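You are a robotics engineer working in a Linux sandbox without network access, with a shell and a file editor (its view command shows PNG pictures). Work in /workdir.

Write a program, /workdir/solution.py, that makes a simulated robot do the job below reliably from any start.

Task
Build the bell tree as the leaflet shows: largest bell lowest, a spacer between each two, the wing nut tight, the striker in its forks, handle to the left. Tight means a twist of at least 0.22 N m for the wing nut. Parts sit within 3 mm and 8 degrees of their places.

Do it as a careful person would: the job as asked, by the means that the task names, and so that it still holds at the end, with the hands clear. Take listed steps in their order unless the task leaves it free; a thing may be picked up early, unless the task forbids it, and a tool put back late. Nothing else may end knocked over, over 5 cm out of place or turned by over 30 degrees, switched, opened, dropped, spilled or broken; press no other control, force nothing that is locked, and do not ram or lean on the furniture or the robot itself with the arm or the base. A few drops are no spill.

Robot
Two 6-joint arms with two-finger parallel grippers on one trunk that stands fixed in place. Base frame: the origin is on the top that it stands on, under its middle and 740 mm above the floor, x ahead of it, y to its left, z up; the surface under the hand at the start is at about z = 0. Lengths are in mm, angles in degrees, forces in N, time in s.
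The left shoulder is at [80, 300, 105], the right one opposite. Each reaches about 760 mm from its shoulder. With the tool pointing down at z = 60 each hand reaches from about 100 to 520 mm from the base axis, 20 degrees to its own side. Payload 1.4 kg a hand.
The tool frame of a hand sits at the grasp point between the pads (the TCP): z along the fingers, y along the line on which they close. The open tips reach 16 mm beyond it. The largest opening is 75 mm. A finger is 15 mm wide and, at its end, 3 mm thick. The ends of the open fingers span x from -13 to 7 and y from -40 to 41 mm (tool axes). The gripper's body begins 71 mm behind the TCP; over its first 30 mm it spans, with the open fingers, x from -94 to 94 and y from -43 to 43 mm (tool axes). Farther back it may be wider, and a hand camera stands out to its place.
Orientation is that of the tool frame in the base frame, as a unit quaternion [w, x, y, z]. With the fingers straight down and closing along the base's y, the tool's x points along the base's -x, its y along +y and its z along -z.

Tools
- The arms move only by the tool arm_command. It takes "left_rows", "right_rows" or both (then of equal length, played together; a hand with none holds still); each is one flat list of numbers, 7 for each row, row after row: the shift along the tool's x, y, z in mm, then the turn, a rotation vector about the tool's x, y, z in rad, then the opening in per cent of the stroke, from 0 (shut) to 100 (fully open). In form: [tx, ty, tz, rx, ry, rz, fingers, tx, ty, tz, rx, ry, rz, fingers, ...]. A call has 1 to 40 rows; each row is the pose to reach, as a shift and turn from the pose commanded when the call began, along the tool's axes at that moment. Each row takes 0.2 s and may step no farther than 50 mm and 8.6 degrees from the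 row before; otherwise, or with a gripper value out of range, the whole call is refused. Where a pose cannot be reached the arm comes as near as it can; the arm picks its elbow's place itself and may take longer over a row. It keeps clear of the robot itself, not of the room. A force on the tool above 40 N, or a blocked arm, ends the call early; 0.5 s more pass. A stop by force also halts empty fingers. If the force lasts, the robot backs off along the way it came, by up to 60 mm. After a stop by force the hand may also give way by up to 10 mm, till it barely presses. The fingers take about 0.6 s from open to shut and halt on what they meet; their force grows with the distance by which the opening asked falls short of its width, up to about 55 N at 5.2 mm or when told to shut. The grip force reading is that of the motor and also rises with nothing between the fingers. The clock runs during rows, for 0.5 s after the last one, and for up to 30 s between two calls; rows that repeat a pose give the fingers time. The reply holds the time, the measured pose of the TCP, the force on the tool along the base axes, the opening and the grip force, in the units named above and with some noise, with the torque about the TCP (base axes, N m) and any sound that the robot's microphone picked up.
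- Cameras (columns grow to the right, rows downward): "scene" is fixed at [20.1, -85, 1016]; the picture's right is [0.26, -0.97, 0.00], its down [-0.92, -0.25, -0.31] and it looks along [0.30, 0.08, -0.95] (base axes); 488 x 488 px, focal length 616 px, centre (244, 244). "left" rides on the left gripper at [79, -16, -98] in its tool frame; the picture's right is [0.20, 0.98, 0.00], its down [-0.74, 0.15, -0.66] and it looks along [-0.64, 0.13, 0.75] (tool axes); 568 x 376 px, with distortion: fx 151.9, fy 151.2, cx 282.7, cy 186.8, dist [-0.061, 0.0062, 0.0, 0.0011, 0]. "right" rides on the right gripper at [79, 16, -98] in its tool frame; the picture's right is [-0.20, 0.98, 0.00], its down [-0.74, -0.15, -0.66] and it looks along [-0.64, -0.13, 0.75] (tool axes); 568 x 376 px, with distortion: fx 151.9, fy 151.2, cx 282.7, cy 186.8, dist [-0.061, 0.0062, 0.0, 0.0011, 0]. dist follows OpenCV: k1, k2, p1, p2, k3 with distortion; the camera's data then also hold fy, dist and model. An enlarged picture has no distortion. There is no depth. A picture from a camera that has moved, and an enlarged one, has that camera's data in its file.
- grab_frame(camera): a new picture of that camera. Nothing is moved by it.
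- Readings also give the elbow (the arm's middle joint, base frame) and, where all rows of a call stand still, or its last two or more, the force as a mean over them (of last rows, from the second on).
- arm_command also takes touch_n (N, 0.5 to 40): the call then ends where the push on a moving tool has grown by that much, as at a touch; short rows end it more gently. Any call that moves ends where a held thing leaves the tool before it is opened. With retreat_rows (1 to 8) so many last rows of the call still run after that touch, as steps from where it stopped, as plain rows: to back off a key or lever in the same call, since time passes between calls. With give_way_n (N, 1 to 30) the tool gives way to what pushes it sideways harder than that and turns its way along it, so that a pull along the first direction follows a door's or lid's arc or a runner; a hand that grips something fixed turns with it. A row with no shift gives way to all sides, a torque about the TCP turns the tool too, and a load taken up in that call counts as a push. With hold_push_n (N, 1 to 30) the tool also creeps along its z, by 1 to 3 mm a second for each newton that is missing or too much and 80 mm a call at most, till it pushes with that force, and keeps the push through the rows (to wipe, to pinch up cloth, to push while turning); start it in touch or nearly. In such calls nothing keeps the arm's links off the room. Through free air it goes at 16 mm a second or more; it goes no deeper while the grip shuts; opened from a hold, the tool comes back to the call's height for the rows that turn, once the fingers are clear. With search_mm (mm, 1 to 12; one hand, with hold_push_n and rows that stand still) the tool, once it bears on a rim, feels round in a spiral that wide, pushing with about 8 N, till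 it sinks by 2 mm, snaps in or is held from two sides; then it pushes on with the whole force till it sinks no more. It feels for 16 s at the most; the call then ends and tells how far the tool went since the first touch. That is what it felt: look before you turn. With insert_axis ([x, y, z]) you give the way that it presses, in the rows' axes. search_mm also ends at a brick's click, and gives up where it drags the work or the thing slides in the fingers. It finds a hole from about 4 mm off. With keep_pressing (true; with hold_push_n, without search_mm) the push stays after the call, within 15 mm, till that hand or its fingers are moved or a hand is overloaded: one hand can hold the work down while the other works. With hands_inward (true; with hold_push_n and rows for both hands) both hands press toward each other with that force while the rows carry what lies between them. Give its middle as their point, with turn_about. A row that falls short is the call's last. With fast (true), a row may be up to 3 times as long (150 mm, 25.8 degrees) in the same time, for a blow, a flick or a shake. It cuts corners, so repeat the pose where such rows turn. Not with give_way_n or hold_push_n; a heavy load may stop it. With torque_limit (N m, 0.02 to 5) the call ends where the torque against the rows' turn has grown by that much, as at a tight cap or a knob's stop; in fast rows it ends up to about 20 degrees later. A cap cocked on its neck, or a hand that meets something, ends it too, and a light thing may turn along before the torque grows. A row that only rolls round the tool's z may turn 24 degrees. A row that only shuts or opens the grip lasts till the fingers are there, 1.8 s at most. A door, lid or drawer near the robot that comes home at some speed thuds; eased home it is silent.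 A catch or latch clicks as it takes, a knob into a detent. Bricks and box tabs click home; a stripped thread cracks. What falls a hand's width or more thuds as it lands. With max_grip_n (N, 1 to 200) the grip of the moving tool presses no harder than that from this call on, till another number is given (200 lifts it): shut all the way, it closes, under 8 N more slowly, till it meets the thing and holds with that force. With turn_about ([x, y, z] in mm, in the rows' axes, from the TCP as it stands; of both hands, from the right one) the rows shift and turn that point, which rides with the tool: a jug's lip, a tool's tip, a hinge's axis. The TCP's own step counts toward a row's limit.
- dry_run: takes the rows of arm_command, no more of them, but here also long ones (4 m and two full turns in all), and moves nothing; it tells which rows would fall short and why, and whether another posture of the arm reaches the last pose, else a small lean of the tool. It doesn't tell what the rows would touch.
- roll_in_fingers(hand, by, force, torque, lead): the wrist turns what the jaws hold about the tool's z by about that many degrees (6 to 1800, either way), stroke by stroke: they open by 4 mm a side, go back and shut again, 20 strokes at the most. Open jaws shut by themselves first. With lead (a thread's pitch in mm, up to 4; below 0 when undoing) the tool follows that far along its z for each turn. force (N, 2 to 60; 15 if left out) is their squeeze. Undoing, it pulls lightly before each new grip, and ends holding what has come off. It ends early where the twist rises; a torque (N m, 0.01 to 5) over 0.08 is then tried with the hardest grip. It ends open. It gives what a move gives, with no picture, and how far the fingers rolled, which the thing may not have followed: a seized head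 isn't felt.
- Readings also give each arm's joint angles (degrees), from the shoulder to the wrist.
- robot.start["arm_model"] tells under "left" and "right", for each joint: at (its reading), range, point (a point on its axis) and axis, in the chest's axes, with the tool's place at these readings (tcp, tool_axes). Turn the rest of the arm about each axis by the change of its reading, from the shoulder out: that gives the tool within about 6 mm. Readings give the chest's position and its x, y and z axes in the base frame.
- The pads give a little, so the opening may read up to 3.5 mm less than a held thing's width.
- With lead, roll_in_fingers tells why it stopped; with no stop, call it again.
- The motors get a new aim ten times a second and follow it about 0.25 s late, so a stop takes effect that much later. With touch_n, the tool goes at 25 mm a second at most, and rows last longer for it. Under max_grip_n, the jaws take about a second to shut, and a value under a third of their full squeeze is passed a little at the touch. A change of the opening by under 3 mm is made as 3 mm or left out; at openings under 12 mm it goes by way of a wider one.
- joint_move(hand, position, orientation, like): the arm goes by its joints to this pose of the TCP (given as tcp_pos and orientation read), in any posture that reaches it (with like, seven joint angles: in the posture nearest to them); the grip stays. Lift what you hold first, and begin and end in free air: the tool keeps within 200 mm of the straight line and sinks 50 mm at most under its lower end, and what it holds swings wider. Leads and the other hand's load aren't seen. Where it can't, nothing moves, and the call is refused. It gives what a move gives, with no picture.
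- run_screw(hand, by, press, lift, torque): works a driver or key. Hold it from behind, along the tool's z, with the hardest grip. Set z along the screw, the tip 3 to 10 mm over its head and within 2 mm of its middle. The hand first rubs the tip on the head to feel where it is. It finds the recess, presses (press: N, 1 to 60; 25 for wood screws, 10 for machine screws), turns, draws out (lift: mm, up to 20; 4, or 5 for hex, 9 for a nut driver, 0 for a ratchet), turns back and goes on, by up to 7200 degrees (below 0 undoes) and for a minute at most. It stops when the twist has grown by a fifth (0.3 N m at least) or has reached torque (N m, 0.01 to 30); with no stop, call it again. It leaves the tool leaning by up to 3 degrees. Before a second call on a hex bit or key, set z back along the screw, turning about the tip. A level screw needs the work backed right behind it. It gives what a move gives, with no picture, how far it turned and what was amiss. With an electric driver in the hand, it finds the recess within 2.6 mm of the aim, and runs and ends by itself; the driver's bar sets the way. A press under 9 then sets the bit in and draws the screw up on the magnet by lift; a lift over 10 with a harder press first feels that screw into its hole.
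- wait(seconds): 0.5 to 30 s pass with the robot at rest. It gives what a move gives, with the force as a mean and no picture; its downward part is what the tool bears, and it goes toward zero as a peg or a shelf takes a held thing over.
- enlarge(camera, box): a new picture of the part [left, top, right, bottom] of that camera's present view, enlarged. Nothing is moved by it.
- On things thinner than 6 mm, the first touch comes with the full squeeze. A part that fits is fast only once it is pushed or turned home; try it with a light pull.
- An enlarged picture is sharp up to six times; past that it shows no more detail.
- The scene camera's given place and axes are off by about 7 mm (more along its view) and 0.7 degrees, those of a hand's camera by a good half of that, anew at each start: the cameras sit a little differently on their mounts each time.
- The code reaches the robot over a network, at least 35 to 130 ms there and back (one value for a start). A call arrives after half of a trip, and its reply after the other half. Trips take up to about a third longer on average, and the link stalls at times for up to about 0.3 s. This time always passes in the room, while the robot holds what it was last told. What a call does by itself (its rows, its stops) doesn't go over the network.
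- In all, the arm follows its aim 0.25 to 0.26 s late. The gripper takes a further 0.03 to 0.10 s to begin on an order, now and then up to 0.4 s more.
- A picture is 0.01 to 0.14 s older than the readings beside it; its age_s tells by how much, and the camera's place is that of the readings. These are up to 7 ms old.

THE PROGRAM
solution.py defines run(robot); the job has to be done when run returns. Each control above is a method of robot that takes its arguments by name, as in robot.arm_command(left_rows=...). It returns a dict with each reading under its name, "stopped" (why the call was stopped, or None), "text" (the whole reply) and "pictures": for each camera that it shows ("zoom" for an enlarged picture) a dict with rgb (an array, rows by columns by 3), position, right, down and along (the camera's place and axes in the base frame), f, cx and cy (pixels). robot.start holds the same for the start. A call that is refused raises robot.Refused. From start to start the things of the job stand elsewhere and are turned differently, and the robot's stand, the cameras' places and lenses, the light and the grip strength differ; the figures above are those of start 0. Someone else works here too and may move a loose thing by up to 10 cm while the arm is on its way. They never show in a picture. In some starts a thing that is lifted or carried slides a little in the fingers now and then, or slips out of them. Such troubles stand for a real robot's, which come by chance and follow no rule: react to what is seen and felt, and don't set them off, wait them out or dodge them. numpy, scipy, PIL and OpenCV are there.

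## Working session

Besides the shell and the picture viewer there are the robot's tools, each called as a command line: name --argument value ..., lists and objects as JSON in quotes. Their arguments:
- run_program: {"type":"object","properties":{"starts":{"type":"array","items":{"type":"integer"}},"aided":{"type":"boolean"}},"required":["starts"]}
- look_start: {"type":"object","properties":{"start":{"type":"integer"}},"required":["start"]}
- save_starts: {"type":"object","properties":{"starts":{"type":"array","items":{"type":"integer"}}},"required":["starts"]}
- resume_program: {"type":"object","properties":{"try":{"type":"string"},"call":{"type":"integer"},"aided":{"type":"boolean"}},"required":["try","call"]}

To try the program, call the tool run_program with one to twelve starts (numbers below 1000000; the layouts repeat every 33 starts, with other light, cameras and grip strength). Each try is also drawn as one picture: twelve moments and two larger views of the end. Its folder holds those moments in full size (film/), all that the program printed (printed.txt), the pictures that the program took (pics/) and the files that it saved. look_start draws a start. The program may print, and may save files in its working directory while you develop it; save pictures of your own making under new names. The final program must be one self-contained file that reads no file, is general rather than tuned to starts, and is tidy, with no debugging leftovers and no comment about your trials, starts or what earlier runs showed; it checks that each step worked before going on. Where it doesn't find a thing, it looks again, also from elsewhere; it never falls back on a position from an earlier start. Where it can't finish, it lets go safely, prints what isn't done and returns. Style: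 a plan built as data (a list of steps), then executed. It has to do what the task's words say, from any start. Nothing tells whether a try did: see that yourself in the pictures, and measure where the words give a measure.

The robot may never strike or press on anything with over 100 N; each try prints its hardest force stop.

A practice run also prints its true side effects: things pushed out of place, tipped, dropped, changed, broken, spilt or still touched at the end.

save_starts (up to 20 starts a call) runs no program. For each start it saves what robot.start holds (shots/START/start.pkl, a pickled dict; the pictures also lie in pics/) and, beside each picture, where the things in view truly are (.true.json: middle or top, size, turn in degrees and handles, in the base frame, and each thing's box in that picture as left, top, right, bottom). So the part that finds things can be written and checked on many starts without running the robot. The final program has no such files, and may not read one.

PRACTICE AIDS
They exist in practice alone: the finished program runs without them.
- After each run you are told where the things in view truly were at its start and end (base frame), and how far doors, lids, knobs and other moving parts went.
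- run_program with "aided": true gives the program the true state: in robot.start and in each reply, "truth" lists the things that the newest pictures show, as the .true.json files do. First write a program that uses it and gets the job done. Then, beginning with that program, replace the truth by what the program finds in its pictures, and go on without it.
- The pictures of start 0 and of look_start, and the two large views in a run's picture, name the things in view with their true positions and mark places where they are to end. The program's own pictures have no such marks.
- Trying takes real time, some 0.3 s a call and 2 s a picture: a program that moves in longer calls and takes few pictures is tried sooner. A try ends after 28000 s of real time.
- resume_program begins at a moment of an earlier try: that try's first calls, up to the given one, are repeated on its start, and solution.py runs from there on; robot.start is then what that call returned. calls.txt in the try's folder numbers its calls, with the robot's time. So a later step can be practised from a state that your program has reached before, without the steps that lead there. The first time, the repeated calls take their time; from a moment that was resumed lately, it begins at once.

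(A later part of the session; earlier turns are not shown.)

```bash
cd /workdir; cat src/e_arm.py src/f_plan.py
```

```text
# ---------------------------------------------------------------- one arm: readings, moves and its camera

STROKE = 75.0
PLAY = np.array([0.4, 0.8, 0.9, 0.8, 0.6, 0.65])
ERROR_SIZES = np.array([2, 2, 2, 3, 3, 3, 20, 20, 20, 1, 1, 2, 1.5, 2.5])


class Trouble(Exception):
    """A step did not come off."""


def numbers(values):
    return [float(v) for v in np.ravel(values)]


def true_pose(hand, q, errors):
    """Where the fingers are at some readings, given the errors of the joints, the arm's foot and the gripper."""
    return Pose(errors[6:9], turn([*errors[9:11], 0])) @ tool_pose(hand, q + errors[:6]) @ Pose(errors[11:])


def pose_gap(a, b):
    """One length for how far two poses are apart, a degree counting as a millimetre."""
    return size(np.r_[a(TIP) - b(TIP), turn_of(a.R @ b.R.T)])


class Friction:
    """How far each joint rests from its command: a sag, and a play against the way it last moved."""

    def __init__(self):
        self.state = np.c_[np.zeros(6), PLAY]
        self.spread = np.tile(np.diag([0.3, 0.15]) ** 2, (6, 1, 1))

    def lag(self, way):
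        return self.state[:, 0] - way * self.state[:, 1]

    def doubt(self, sag):
        self.spread[:, 0, 0] += sag ** 2

    def learn(self, lag, way, moved):
        self.spread += np.diag([0.08, 0.02]) ** 2
        surprise = np.clip(lag - self.lag(way), -1.0, 1.0)
        for joint in np.flatnonzero(moved):
            h = np.array([1.0, -way[joint]])
            gain = self.spread[joint] @ h / (h @ self.spread[joint] @ h + 0.16 ** 2)
            self.state[joint] += gain * surprise[joint]
            self.spread[joint] -= np.outer(gain, h @ self.spread[joint])
        self.state[:, 1] = np.clip(self.state[:, 1], 0.3 * PLAY, 2 * PLAY)


class Arm:
    def __init__(self, robot, hand):
        self.robot, self.hand = robot, hand
        self.errors = np.zeros(len(ERROR_SIZES))
        self.friction = Friction()
        self.way = np.zeros(6)
        self.sent = None
        self.part = self.held = self.grasp = None
        self.calibrated = self.balked = False
        self.read(robot.start)
        self.asked_opening = STROKE
        self.lens = robot.start['pictures'][hand]
        self.mount = Pose([79.0, -16.0 * SIDE[hand], -97.7], self.reading.R.T @ camera_pose(self.lens).R)

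    def read(self, reply):
        self.reply = reply
        w, x, y, z = reply[self.hand + '_orientation']
        self.reading = Pose(reply[self.hand + '_tcp_pos'], Rotation.from_quat([x, y, z, w]).as_matrix())
        coarse, fine = np.delete(reply[self.hand + '_joint angles'], 2), joints_for(self.hand, self.reading)
        self.q = fine if fine is not None and np.abs(fine - coarse).max() < 1.5 else coarse
        self.opening = reply[self.hand + '_opening']

    @property
    def pose(self):
        return self.place(self.q)

    def place(self, q):
        return true_pose(self.hand, q, self.errors)

    def solve(self, pose):
        """The readings at which the fingers have this pose, or None."""
        foot = Pose(self.errors[6:9], turn([*self.errors[9:11], 0]))
        q = joints_for(self.hand, foot.inverse() @ pose @ Pose(-self.errors[11:]))
        return None if q is None else q - self.errors[:6]

    def within_reach(self, pose):
        """A pose in the clear, drawn a little towards the shoulder if the arm cannot stretch so far."""
        inward = unit(arm_base(self.hand) - pose(WRIST_IN_TOOL))
        nearer = (pose.shifted(by * inward) for by in range(0, 16, 2))
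        return next((pose for pose in nearer if joint_room(self.solve(pose)) > 1.5), pose)

    def line(self, start, end, step=10.0):
        """The joint path of a straight move, or None where it leaves the arm's reach."""
        count = int(np.ceil(max(size(end.p - start.p) / step, size(turn_of(end.R @ start.R.T)) / 6, 1)))
        path = [self.solve(start.towards(end, k / count)) for k in range(1, count + 1)]
        return path if min(map(joint_room, path)) > 0.5 else None

    def rows(self, commands):
        back = tool_pose(self.hand, self.sent).inverse()
        steps = [back @ tool_pose(self.hand, q) for q in commands]
        fingers = np.clip(self.asked_opening / STROKE * 100, 0, 100)
        return numbers([[*step.p, *np.radians(turn_of(step.R)), fingers] for step in steps])

    def refuses(self, pose, other_stays):
        """Whether the arm would stop short of a pose to keep clear of the robot's body, or of an other arm that stays."""
        if self.sent is None:
            self.take_over()
        q = self.solve(pose)
        text = self.robot.dry_run(**{self.hand + '_rows': self.rows([self.q if q is None else q])})['text']
        return other_stays if 'other arm' in text else 'no clear posture' in text or "robot's body" in text

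    def take_over(self):
        """Command the place where the arm stands, so that the rows have a known start."""
        self.sent, self.way = np.clip(self.q, JOINT_LOW, JOINT_HIGH), np.zeros(6)
        pose = tool_pose(self.hand, self.sent)
        x, y, z, w = Rotation.from_matrix(pose.R).as_quat()
        with contextlib.suppress(self.robot.Refused):
            self.read(self.robot.joint_move(hand=self.hand, position=numbers(pose.p), orientation=numbers([w, x, y, z]),
                                            like=numbers(np.insert(self.sent, 2, 0))))

    def divide(self, start, end, pace):
        """Even steps between two joint commands, each short enough for a row."""
        for count in itertools.count(int(np.abs(end - start).max() // 8) + 1):
            steps = np.linspace(start, end, count + 1)
            poses = [tool_pose(self.hand, q) for q in steps]
            if all(size(a.p - b.p) <= pace and size(turn_of(a.R @ b.R.T)) <= 7.5 for a, b in zip(poses, poses[1:])):
                return list(steps[1:])

    def send(self, commands, pace=45.0, hold=1, **options):
        """Play joint commands as rows of at most pace mm."""
        if self.sent is None:
            self.take_over()
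        rows = [self.sent]
        for q in commands:
            rows += self.divide(rows[-1], np.clip(q, JOINT_LOW - 1.5, JOINT_HIGH + 1.5), pace)
        rows = rows[1:] + rows[-1:] * hold
        while rows:
            turns = np.reshape(self.rows(rows[:40]), (-1, 7))[:, 3:6]
            count = 1
            while count < len(turns) and size(turns[count] - turns[count - 1]) < np.radians(8.5):
                count += 1
            self.read(self.robot.arm_command(**{self.hand + '_rows': self.rows(rows[:count])}, **options))
            self.sent, rows = rows[count - 1], rows[count:]
            if self.reply['stopped']:
                self.sent = None
                return False
        self.balked = 'would meet' in self.reply['text']
        if self.balked or 'out of reach' in self.reply['text'] and np.abs(self.q - self.sent).max() > 3:
            self.take_over()
        return True

    def follow(self, path, pace=45.0, hold=1, free=True, **options):
        """Go through joint readings; each command leads its joint by what the friction holds it back."""
        if self.sent is None:
            self.take_over()
        begin, turning, commands = self.q, self.q.copy(), [self.sent]
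        for q in path:
            moves = (np.abs(q - turning) > 0.12) | ((q - turning) * self.way > 0)
            way = np.where(moves, np.sign(q - turning), self.way)
            lag = self.friction.lag(way)
            if len(commands) == 1:
                commands.append(np.where(way != self.way, begin - self.friction.lag(0.8 * way), self.sent))
            turning, self.way = np.where(moves, q, turning), way
            commands.append(np.where(moves, q - lag, commands[-1]))
        done = self.send(commands[1:], pace, hold, **options)
        if done and free:
            self.friction.doubt(np.abs(self.q - begin).max() / 200)
            self.friction.learn(self.q - self.sent, self.way, (self.q - begin) * self.way > 0.4)
        return done

    def settle(self, goal, within=1.2, tries=6):
        """Nudge the joints till the fingers are at a pose; tells how far they are still off."""
        aim_q = self.solve(goal)
        for _ in range(tries if joint_room(aim_q) > -1 else 0):
            gap = pose_gap(self.pose, goal)
            if gap < within or self.sent is None or self.balked:
                break
            miss = aim_q - self.q
            effect = np.array([pose_gap(self.place(self.q + step), self.pose) for step in np.diag(miss)])
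            moves = effect > 0.3 * min(gap, 2 * within)
            way = np.where(moves, np.sign(miss), self.way)
            slack = self.friction.lag(way) - (self.q - self.sent)
            change = np.where(way != self.way, 0.8 * miss - 0.8 * slack, miss + 0.04 * way)
            self.way, begin = way, self.q
            if self.send([self.sent + np.clip(change, -3, 3) * moves], hold=1):
                self.friction.learn(self.q - self.sent, self.way, (self.q - begin) * self.way > 0.2)
        return pose_gap(self.pose, goal)

    def go(self, goal, pace=30.0, within=None, **options):
        """Move the fingers along a straight line."""
        path = self.line(self.pose, goal, min(pace, 20.0))
        if path is None:
            raise Trouble(f'the {self.hand} arm cannot go straight on')
        if self.follow(path, max(pace, 20.0), **options) and within:
            self.settle(goal, within)
        return self.sent is not None

    def grip(self, opening, **options):
        if self.sent is None:
            self.take_over()
        self.asked_opening = opening
        self.send([self.sent], hold=2, **options)
        return self.opening

    def relax(self):
        """Stop pressing on what the hand touches."""
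        self.way = np.zeros(6)
        self.send([self.q - self.friction.lag(self.way)])

    def twist(self):
        """The torque with which something resists a clockwise turn of the hand, seen from above."""
        return self.reply[self.hand + '_moment'][2]

    def holds(self):
        return self.grasp.width / 2 - 1 < self.opening < self.grasp.width + 4

    def load(self):
        return self.part.at(self.pose @ self.held)

    def rest(self, seconds=0.5):
        self.read(self.robot.wait(seconds=seconds))

    def camera(self):
        return self.pose @ self.mount

    def look(self, points, margin=1.15):
        """An enlarged picture that takes in some points."""
        local = self.camera().inverse()(np.atleast_2d(points))
        flat = np.clip(local[:, :2] / np.maximum(local[:, 2:], 10.0), -2.2, 2.2)
        r2 = np.minimum((flat ** 2).sum(1, keepdims=True), 5.0)
        k1, k2 = self.lens['dist'][:2]
        pixels = flat * (1 + k1 * r2 + k2 * r2 ** 2) * self.lens['f'] + [self.lens['cx'], self.lens['cy']]
        return self.picture(box_around(pixels, self.lens['rgb'].shape, margin))

    def picture(self, box=None):
        box = box or [0, 0, *self.lens['rgb'].shape[1::-1]]
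        return View(self.robot.enlarge(camera=self.hand, box=box)['pictures']['zoom'], self.camera())

    def sight(self, opening):
        """A test for which points, given in the tool's frame, the camera shows past the gripper."""
        view = View({'rgb': np.zeros((200, 300, 3)), 'f': 95, 'cx': 150, 'cy': 100}, self.mount)
        for body in gripper_bodies(opening):
            view.hide(body, 3)
        return lambda points: view.shown(view.project(points)) & (view.depth(points) > 40)

    def find_fingertips(self):
        """Set the camera's place on the hand right by where it sees the open fingertips."""
        pieces = finger_tips(self.opening)
        view = self.look(self.pose([(0, y, z) for y in (-50, 50) for z in (22, -8)]))
        view.pose = self.mount
        fits = []
        for nearer in (0, 8, -8):
            start = slide_outline(view, pieces, Pose(-nearer * self.mount.R[:, 2]), 40)
            fits.append(fit_outline([view], pieces, start, [9, 9, 9, 0.02, 0.02, 0.02], reaches=(12, 8, 5, 3, 2, 2)))
        best = max(fits, key=lambda fit: fit.count)
        if best.support > 0.8:
            self.mount = self.mount.shifted(-best.pose.p)
        return best.support > 0.8


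def box_around(pixels, shape, margin):
    """A box with the picture's proportions, enlarged six times at most."""
    whole = np.array(shape[1::-1], float)
    low, high = np.clip(pixels.min(0), 0, whole), np.clip(pixels.max(0), 0, whole)
    half = whole / 2 * np.clip(((high - low) / whole).max() * margin, 1 / 6, 1)
    middle = np.clip((low + high) / 2, half, whole - half)
    return [int(round(v)) for v in np.r_[middle - half, middle + half]]
# ---------------------------------------------------------------- keeping clear

def solid(pose, middle, half=(0, 0), height=(0, 0), radius=0.0):
    """An upright prism over a rectangle whose corners are rounded by a radius."""
    return np.r_[pose(np.r_[middle, 0])[:2], np.mean(height), cos(pose.yaw), sin(pose.yaw), half,
                 np.ptp(height) / 2, radius]


def gaps_to(solids, points):
    """The distance of each point to each solid."""
    d = points[..., None, :] - solids[:, :3]
    c, s = solids[:, 3], solids[:, 4]
    u = np.maximum(np.abs(d[..., 0] * c + d[..., 1] * s) - solids[:, 5], 0)
    v = np.maximum(np.abs(d[..., 1] * c - d[..., 0] * s) - solids[:, 6], 0)
    side, top = np.hypot(u, v) - solids[:, 8], np.abs(d[..., 2]) - solids[:, 7]
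    return np.hypot(np.maximum(side, 0), np.maximum(top, 0)) + np.minimum(np.maximum(side, top), 0)


ROBOT_SOLIDS = [solid(Pose(), (0, 0), height=(0, 1100), radius=32), solid(Pose(), (0, 0), height=(0, 60), radius=58),
                *(solid(Pose(), arm_base(hand)[:2], height=(0, 125), radius=38) for hand in SIDE)]
# The arms' own control keeps the hands out of these wider bodies.
BERTHS = np.array([*ROBOT_SOLIDS[:2], *(solid(Pose(), arm_base(hand)[:2], height=(0, 147), radius=59) for hand in SIDE),
                   *(solid(Pose(), arm_base(hand)[:2], (0, 85), (0, 56), 52) for hand in SIDE)])
LOOSE_HEIGHT = 36.0
FINGER_BALLS = np.array([(2.5, 2, 13.5, 2.5), (-4, 2, 13.5, 2.5), (1, 3, 4, 4), (-12, 3, 4, 4), (-1, 4, -8, 6),
                         (-21, 4, -8, 6), (-5, 9, -27, 10), (-33, 9, -27, 10), (-9, 14, -54, 15), (-42, 14, -54, 15),
                         (-74, 14, -62, 15)])
BODY_BALLS = np.array([(x, y, -88, 19) for x in (-12, -44, -76) for y in (-46, -15, 15, 46)] +
                      [(x, 0, -74, 11) for x in range(-84, -10, 12)] + [(-44, 0, -122, 36), (-44, 0, -162, 38)])


def hand_balls(arm, opening):
    """Balls (x, y, z, radius) in the tool's frame that cover the gripper and its camera."""
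    fingers = FINGER_BALLS + [0, opening / 2, 0, 0]
    eye = np.array([79.0, -16.0 * SIDE[arm.hand], -98.0])
    stalk = [(*(eye + ([-10, 0, -125] - eye) * share), 8) for share in (0.3, 0.5, 0.7)]
    return np.vstack([fingers, fingers * [1, -1, 1, 1], BODY_BALLS, [(*eye, 19)], stalk])


def link_balls(arm, q):
    shoulder, elbow, wrist, middle, motor = arm_chain(arm.hand, q + arm.errors[:6])[0]
    upper = [(*(shoulder + (elbow - shoulder) * share), 40) for share in (0, 0.2, 0.4, 0.6, 0.8, 1)]
    fore = [(*(elbow + (wrist - elbow) * share), 50) for share in (0.2, 0.4, 0.6, 0.8)]
    return np.array([*upper, *fore, (*wrist, 40), (*middle, 40), (*motor, 40)])


def carried(pose, balls):
    return np.c_[pose(balls[:, :3]), balls[:, 3]]


def ball_gap(a, b):
    return (np.linalg.norm(a[:, None, :3] - b[:, :3], axis=2) - a[:, 3:] - b[:, 3]).min()


class Space:
    """The room that an arm has, with its fingers at some opening and with what it holds.

    The hand keeps within a fence, since walls may stand at the table's edges.
    """

    def __init__(self, arm, other, solids, fence, opening, load):
        self.arm, self.solids, self.fence = arm, np.array(solids + ROBOT_SOLIDS), fence
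        self.hand = np.vstack([hand_balls(arm, opening), np.reshape(load, (-1, 4))])
        self.load_count = len(load)
        self.other = np.vstack([link_balls(other, other.q), carried(other.pose, hand_balls(other, other.opening))])
        self.other[:, 3] += 22

    def room(self, q, floor=LOOSE_HEIGHT):
        """The least gap between the arm at these readings and anything else.

        The gap to the floor is left out for the fingers and their load where that floor is the table itself.
        """
        if joint_room(q) < 0.5:
            return -99.0
        links, hand = link_balls(self.arm, q), carried(self.arm.place(q), self.hand)
        balls = np.vstack([hand, links[3:]])
        low = balls if floor else hand[2 * len(FINGER_BALLS):len(hand) - self.load_count]
        outer = np.vstack([hand, links[-3:]])
        return min((gaps_to(self.solids, balls[:, :3]) - balls[:, 3:]).min(), ball_gap(balls, self.other),
                   ball_gap(hand, links[:5]), (low[:, 2] - low[:, 3]).min() - floor,
                   (inside_by(self.fence, outer[:, :2]) - outer[:, 3]).min())

    def room_at(self, pose, spare=4.0):
        """The gap at a working pose; it counts only if the joints have some degrees to spare there."""
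        q = self.arm.solve(pose)
        return self.room(q, 0) if joint_room(q) > spare else -99.0

    def berth(self, pose):
        """How far the hand at a pose is from where the arm's own control would stop it."""
        hand = carried(pose, self.hand)
        return min((gaps_to(BERTHS, hand[:, :3]) - hand[:, 3:]).min(), ball_gap(hand, self.other) - 25)

    def leeway(self, q):
        return min(self.room(q), self.berth(self.arm.place(q)) + 12)

    def passable(self, a, b, need):
        count = int(np.ceil(joint_distance(a, b) / 20)) + 1
        shares = sorted(np.arange(1, count) / count, key=lambda share: abs(share - 0.5))
        return all(self.leeway(q) > need(q) for q in (a + (b - a) * share for share in shares))

    def route(self, goal, margin, random):
        """Joint readings that lead to a goal in the clear, by way of poses drawn at random where need be."""
        ends = [(self.arm.place(q).p, self.leeway(q)) for q in (self.arm.q, goal)]

        def need(q):
            p = self.arm.place(q).p
            return min(margin, *(room - 3 + 0.25 * size(p - end) for end, room in ends))

        nodes, blocked, clear = [self.arm.q, goal], set(), set()
        for _ in range(5):
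            cost = np.array([[joint_distance(a, b) + 80 for a in nodes] for b in nodes])
            while True:
                for i, j in blocked:
                    cost[i, j] = cost[j, i] = 0
                before = dijkstra(cost, indices=0, return_predecessors=True)[1]
                if before[1] < 0:
                    break
                path = [1]
                while path[0]:
                    path.insert(0, before[path[0]])
                for hop in sorted(set(zip(path, path[1:])) - clear):
                    if not self.passable(nodes[hop[0]], nodes[hop[1]], need):
                        blocked.add(hop)
                        break
                    clear.add(hop)
                else:
                    return [nodes[i] for i in path[1:]]
            aloft = (self.detour(nodes[0], goal, random) for _ in range(400))
            beside = (nodes[random.randint(len(nodes) if k % 2 else 2)] + random.normal(0, 12, 6) for k in range(400))
            for drawn, count in ((aloft, 20), (beside, 8)):
                nodes += list(itertools.islice((q for q in drawn if joint_room(q) > 3 and self.leeway(q) > need(q)), count))
        return None

    def detour(self, a, b, random):
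        pose = self.arm.place(a + (b - a) * np.clip(random.uniform(-0.3, 1.3), 0, 1))
        outward = unit((pose.p - arm_base(self.arm.hand)) * [1, 1, 0])
        shift = Z * random.uniform(10, 220) + outward * random.uniform(-130, 70) + random.normal(0, 20, 3)
        level = pose.towards(Pose(pose.p, aim(bearing(outward), 35)), random.uniform(0, 1))
        return self.arm.solve(level.shifted(shift))


def joint_distance(a, b):
    return size((a - b) * [8, 7, 7, 4, 3, 2])
```

```bash
cd /workdir; cat src/g_things.py src/h_find.py
```

```text
# ---------------------------------------------------------------- the things of the job

class Part:
    """A loose part. Its frame has z along its bore; seat and top are where it bears and is borne on in the stack."""

    def __init__(self, kind, pose, width=0):
        self.kind, self.pose, self.width = kind, pose, width
        if kind == 'bell':
            self.shape, self.top = bell_shape(width), bell_height(width)
            self.seat, self.neck = self.top - BELL_BORE_LENGTH, self.top - BOSS_HEIGHT
        elif kind == 'spacer':
            self.shape, self.seat, self.neck, self.top = spacer_shape(), 0.0, 0.0, SPACER_HEIGHT
        elif kind == 'nut':
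            self.shape, self.seat, self.neck, self.top = nut_shape(), 0.0, 1.0, HUB_HEIGHT
        else:
            self.shape, self.seat, self.neck, self.top = striker_shape(), 0.0, 0.0, 0.0
        self.points = np.vstack([piece.points for piece in self.shape])

    def __str__(self):
        return f'{self.width} mm bell' if self.kind == 'bell' else self.kind

    @property
    def middle(self):
        return (self.points.min(0) + self.points.max(0)) / 2

    @property
    def upright(self):
        return self.pose.tilt < 45

    def world(self):
        return self.pose(self.points)

    def at(self, pose):
        moved = copy.copy(self)
        moved.pose = pose
        return moved

    def resting(self, spot, R):
        """The part with these axes and its middle over a spot of the table."""
        return self.at(Pose([*(spot[:2] - (R @ self.middle)[:2]), -(self.points @ R[2]).min()], R))

    def restings(self, spot, along=None):
        """The ways in which the part may lie at a spot; a striker lies along a direction, if that is known."""
        if self.kind == 'striker':
            axes = [rot_z(yaw) for yaw in (range(0, 360, 30) if along is None else (along, along + 180))]
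        else:
            axes = [np.eye(3)] + [rot_z(yaw) @ rot_x(90) for yaw in range(0, 180, 30) if self.kind == 'spacer']
        return [self.resting(spot, R) for R in axes]

    def solids(self):
        if self.kind == 'bell' and self.pose.tilt < 10:
            foot, r = self.pose.p[2], self.width / 2
            rings = ((r, 0.45 * self.neck), (0.85 * r, 0.75 * self.neck), (0.6 * r, self.neck - 1), (BOSS_RADIUS, self.top))
            return [solid(self.pose, (0, 0), height=(foot, foot + top), radius=radius) for radius, top in rings]
        world = self.world()
        middle, sides, yaw = cv2.minAreaRect(np.float32(world[:, :2]))
        return [solid(Pose([*middle, 0], rot_z(yaw)), (0, 0), np.array(sides) / 2, (world[:, 2].min(), world[:, 2].max()))]

    def balls(self):
        """Balls in its own frame that cover it."""
        if self.kind == 'bell':
            ring = lathe([(self.width / 2 - 9, 8)], 12)
            return np.vstack([np.c_[ring, np.full(len(ring), 10.0)], [(0, 0, self.top - 10, 14)]])
        if self.kind == 'striker':
            return np.array([(x, 0, 0, 9 if x < -40 or x > 75 else 5) for x in np.linspace(-81, 81, 15)])
        return np.array([(0, 0, self.top / 2, 10.5)] + [(x, 0, 15, 7) for x in (-15, 15) if self.kind == 'nut'])


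class Stand:
    """The stand. Its pose is level; as it was last seen, it is tilted by the errors of the arm that saw it."""

    def __init__(self, pose):
        self.pose, self.seen, self.stack = pose, pose, []

    def note(self, seen):
        self.pose, self.seen = Pose([*seen.p[:2], 0], rot_z(seen.yaw)), seen
        return seen

    def level(self, count=None):
        """The height on which the next part will bear, or the one after so many."""
        return SLEEVE_TOP + sum(part.top - part.seat for part in self.stack[:count])

    def place_for(self, part, count=None):
        """A part's pose in the stand's frame as the next in the stack, or after so many."""
        return Pose(ROD + Z * (self.level(count) - part.seat))

    def shape(self):
        pieces = stand_shape(self.level())
        for count, part in enumerate(self.stack):
            place = self.place_for(part, count)
            pieces += [Piece(place(piece.points), 'any', 3 + count, 0.6)
                       for piece in part.shape if piece.layer == 0]
        return pieces

    def solids(self, rod=True):
        """The stand's bodies; without the rod, only the parts that stand out from it are among them."""
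        solids = [solid(self.pose, (0, 0), PLATE[:2], (0, PLATE[2])),
                  *(solid(self.pose, (x, FORK_Y), (4, 9), (0, FORK_TOP)) for x in (-FORK_X, FORK_X))]
        for count, part in enumerate(self.stack):
            part.pose = self.pose @ self.place_for(part, count)
            solids += part.solids()[:None if rod else 2] if part.kind == 'bell' else []
        return solids + rod * [solid(self.pose, ROD[:2], height=(0, self.level()), radius=BOSS_RADIUS),
                               solid(self.pose, ROD[:2], height=(0, ROD_TOP), radius=4)]


LEAFLET_SLOPE = 0.57
LEAFLET_CORNERS = np.vstack([block((-210, 210), (0, 193), [0]), block((-210, 210), [151], [265])])


def leaflet_solids(pose):
    """The leaflet's easel as steps; its frame lies under the middle of its front edge, with y to the back."""
    fronts = np.arange(0, 265, 53) * LEAFLET_SLOPE
    return [solid(pose, (0, (front + 200) / 2), (220, (200 - front) / 2), (0, front / LEAFLET_SLOPE + 56))
            for front in fronts]


# ---------------------------------------------------------------- finding things in a wide picture

def hide_robot(view, arms, within=np.inf):
    """Leave out of a view what the robot covers, as far as it is within some depth."""
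    ball = unit(block(*[(-1, 0, 1)] * 3))
    bodies = [lathe([(55, 0), (55, 60)], 12), lathe([(30, 0), (30, 400)], 8)]
    for arm in arms:
        foot = arm_base(arm.hand)
        joints = [foot, *arm_chain(arm.hand, arm.q + arm.errors[:6])[0]]
        bodies += [block((-38, 38), (-102, 102), (-105, -102)) + foot, lathe([(37, -105), (37, 0)], 12, foot)]
        bodies += [np.vstack([a + 42 * ball, b + 42 * ball]) for a, b in zip(joints, joints[1:])]
        bodies += [arm.pose(body) for body in gripper_bodies(arm.opening)]
    for body in bodies:
        if -40 < view.depth(body).min() < within:
            view.hide(body)
    return view


def surfaces(view):
    """Which pixels show the table, which something golden or red, and which stand out from what is around them."""
    rgb = cv2.GaussianBlur(view.rgb, (0, 0), 0.7) + 8
    logs = np.log(rgb)
    blue, green, light = logs[..., 2] - logs[..., 0], logs[..., 1] - logs[..., 0], np.log(rgb.mean(2))
    rays = view.rays(np.stack(np.meshgrid(*map(np.arange, view.shape[::-1])), -1))
    below = (rays[..., 2] < np.percentile(rays[..., 2], 40)) & (view.hidden == 0)
    bluest = below & (blue >= np.percentile(blue[below], 60))
    local = light - cv2.medianBlur(np.uint8(light * 45), 25) / 45
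    blue, green, light = (image - np.median(image[bluest]) for image in (blue, green, light))
    red = (green < -0.55) & (green < 0.62 * blue)
    return {'table': (blue > -0.2) & (light > -1.1), 'red': red, 'gold': (blue < -1.0) & ~red,
            'steel': (blue < -0.2) & (blue > -0.9) & (light > -0.8), 'pale': light > -0.3,
            'speck': np.abs(local) > 0.17}


def table_points(view):
    """Points near the camera at which it shows the bare table."""
    points = block(*[np.arange(-375, 376, 25)] * 2, [0]) + view.pose.p * [1, 1, 0]
    pixels, table = view.project(points), cv2.erode(np.float32(surfaces(view)['table']), np.ones((15, 15)))
    return points[view.shown(pixels) & (view.depth(points) > 30) & (sample(table, pixels[None])[0] > 0.9)]


def search(probes, xs, ys, yaws):
    """The pose on the table at which groups of points meet the most evidence, and its score.

    A probe is (points, weight, [(view, evidence)]); evidence runs from -1 to 1.
    """
    def scores(places, yaw):
        total = 0
        for points, weight, pictures in probes:
            world = np.float32(places[:, None] + points @ rot_z(yaw).T)
            found = sum(sample(evidence, view.project(world)) for view, evidence in pictures)
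            total = total + weight * np.clip(found, -1, 1).mean(1)
        return total

    for _ in range(2):
        places = block(xs, ys, [0])
        table = np.array([scores(places, yaw) for yaw in yaws])
        i, j = np.unravel_index(table.argmax(), table.shape)
        pose = Pose(places[j], rot_z(yaws[i]))
        xs, ys, yaws = (best + (values[1] - values[0]) * np.linspace(-1.2, 1.2, 9)
                        for best, values in zip((*pose.p[:2], pose.yaw), (xs, ys, yaws)))
    return pose, table.max()


def evidence(view, values):
    """A blurred picture of evidence, which is 0 where the view shows nothing."""
    image = cv2.GaussianBlur(np.float32(values), (0, 0), 1.5) * (view.hidden == 0)
    image[[0, -1]] = image[:, [0, -1]] = 0
    return view, image


def guess_stand(view):
    """The stand's pose, but for half a turn, or None."""
    seen = surfaces(view)
    plate = [evidence(view, np.where(seen['table'], -1, np.where(seen['gold'] | seen['red'], 0, 1 - 0.5 * seen['pale'])))]
    xs, ys = np.linspace(-70, 70, 4), np.linspace(-54, 54, 4)
    around = np.vstack([block(xs, (-88, 88), [5]), block((-105, 105), ys, [5])])
    x, y = view.pose.p[:2]
    pose, score = search([(block(xs, ys, [10]), 1, plate), (around, -1, plate)],
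                         np.arange(70, x + 480, 15), np.arange(y - 480, y + 480, 15), np.arange(0, 180, 12))
    return pose if score > 1.2 else None


def guess_leaflet(views):
    """The leaflet's pose, by its print and by the free table before and beside it, or None."""
    printed, table = [], []
    for view in views:
        seen = surfaces(view)
        specks = cv2.blur(np.float32(seen['speck'] & ~seen['table'] & (view.hidden == 0)), (15, 15))
        paper = cv2.blur(np.float32(seen['pale'] & ~seen['table']), (15, 15)) > 0.4
        printed.append(evidence(view, np.where(seen['table'], -1, np.where(paper & (specks > 0.03), 1, -0.2))))
        table.append(evidence(view, np.where(seen['table'], 1, -1)))
    xs = np.linspace(-190, 190, 7)
    face = block(xs, [0], np.linspace(30, 235, 4))
    ends = block((-240, 240), [0], (0, 30, 90, 150, 210))
    face[:, 1], ends[:, 1] = LEAFLET_SLOPE * face[:, 2], LEAFLET_SLOPE * ends[:, 2]
    pose, score = search([(face, 1.5, printed), (ends, -0.7, printed), (block(xs, [-18], [0]), 0.5, table),
                          (block(xs, [12], [8]), -0.5, table)],
                         np.arange(250, 750, 25), np.arange(-400, 450, 25), np.arange(-150, -9, 10))
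    return pose if score > 1.2 else None


def guess_nut(view, spot, doubt):
    """The nut near a spot, upright and on its side, by its upper faces, which mirror the ceiling."""
    def mirrored(points):
        return np.vstack([points, np.array(points) * [-1, 1, 1]])

    ridge = np.array([(10, 0, 15), (13, 0, 19.3), (16, 0, 21), (19, 0, 21)])
    upright = (lathe([(6.2, HUB_HEIGHT)], 10), mirrored(ridge),
               np.vstack([mirrored(ridge + 5 * Y), mirrored(ridge - 5 * Y), block((-4, 4), (-11, 11), [HUB_HEIGHT])]))
    lying = (block((-3, 0, 3), [8], (2, 6, 10)), mirrored([(12, 1.7, 7), (13, 1.7, 13), (18, 1.7, 14), (16, 1.7, 19), (19, 1.7, 19)]),
             mirrored([(8, 1.7, 19), (12, 1.7, 24), (18, 1.7, 24), (24, 1.7, 20), (24, 1.7, 13), (19, 1.7, 7), (14, 1.7, 1)]))
    steel = [evidence(view, np.where(surfaces(view)['steel'], 1, -1))]
    guesses, reach = [], np.arange(-doubt, doubt + 1, 2.0)
    for R in NUT_RESTS:
        nut = Part('nut', Pose()).resting(np.zeros(3), R)
        (hub, wings, around), period = (upright, 180) if nut.upright else (lying, 360)
        pose, score = search([(nut.pose(hub), 0.4, steel), (nut.pose(wings), 0.6, steel), (nut.pose(around), -0.6, steel)],
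                             spot[0] + reach, spot[1] + reach, np.arange(0, period, 10))
        guesses += [nut.at(pose @ nut.pose)] * bool(score > 0.5)
    return guesses


def blobs(mask):
    """The middle, length, width and direction of each patch of a map, in cells."""
    for contour in cv2.findContours(np.uint8(mask), cv2.RETR_EXTERNAL, cv2.CHAIN_APPROX_SIMPLE)[0]:
        middle, (a, b), angle = cv2.minAreaRect(contour)
        yield np.array(middle), max(a, b) + 1, min(a, b) + 1, angle + 90 * (b > a)


def guess_parts(view, kind):
    """For each patch that may be a part of some kind, the ways in which it may lie there."""
    seen, cell = surfaces(view), 2.0
    corner = view.pose.p[:2] - 560
    plane = np.stack(np.meshgrid(*[np.arange(0, 1120, cell)] * 2), -1) + corner
    points = np.dstack([plane, np.full(plane.shape[:2], 7.0)])
    pixels = view.project(points)
    known = view.shown(pixels) & (view.depth(points) > 30) & (plane[..., 0] > 30)
    known &= np.linalg.norm(plane - view.pose.p[:2], axis=2) < min(560, 2.2 * view.pose.p[2])
    wanted = {'bell': seen['gold'], 'spacer': seen['red'], 'striker': ~seen['table'], 'nut': ~seen['table'] | seen['speck']}
    mask = np.uint8((sample(np.float32(wanted[kind]), pixels) > 0.4) & known)
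    mask = cv2.morphologyEx(mask, cv2.MORPH_CLOSE, np.ones((5, 5)))
    table = np.float32(sample(np.float32(seen['table']), pixels) > 0.5) * known

    def free_around(middle, radius):
        return sample(table, lathe([(radius / cell, 0)], 24)[None, :, :2] + middle).mean()

    guesses = []
    if kind == 'bell':
        outlines = cv2.findContours(mask, cv2.RETR_EXTERNAL, cv2.CHAIN_APPROX_SIMPLE)[0]
        room = cv2.distanceTransform(cv2.drawContours(mask, outlines, -1, 1, -1), cv2.DIST_L2, 5) * cell
        for _ in range(12):
            _, radius, _, middle = cv2.minMaxLoc(room)
            cv2.circle(room, middle, int((radius + 15) / cell), 0, -1)
            if 18 < radius < 60 and free_around(np.array(middle), radius + 14) > 0.15:
                widths = sorted(BELL_WIDTHS, key=lambda width: abs(width - 2 * radius - 4))
                guesses.append([Part(kind, Pose([*(corner + np.array(middle) * cell), 0]), width) for width in widths])
        return guesses
    (shortest, longest), widest = {'spacer': ((12, 42), 30), 'nut': ((14, 75), 50), 'striker': ((135, 220), 45)}[kind]
    for middle, length, width, angle in sorted(blobs(mask), key=lambda blob: -blob[1] * blob[2]):
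        if shortest < length * cell < longest and 6 < width * cell < widest:
            if kind == 'spacer' or free_around(middle, length * cell / 2 + 10) > 0.4:
                guesses.append(Part(kind, Pose()).restings(corner + middle * cell, angle))
    return guesses
```

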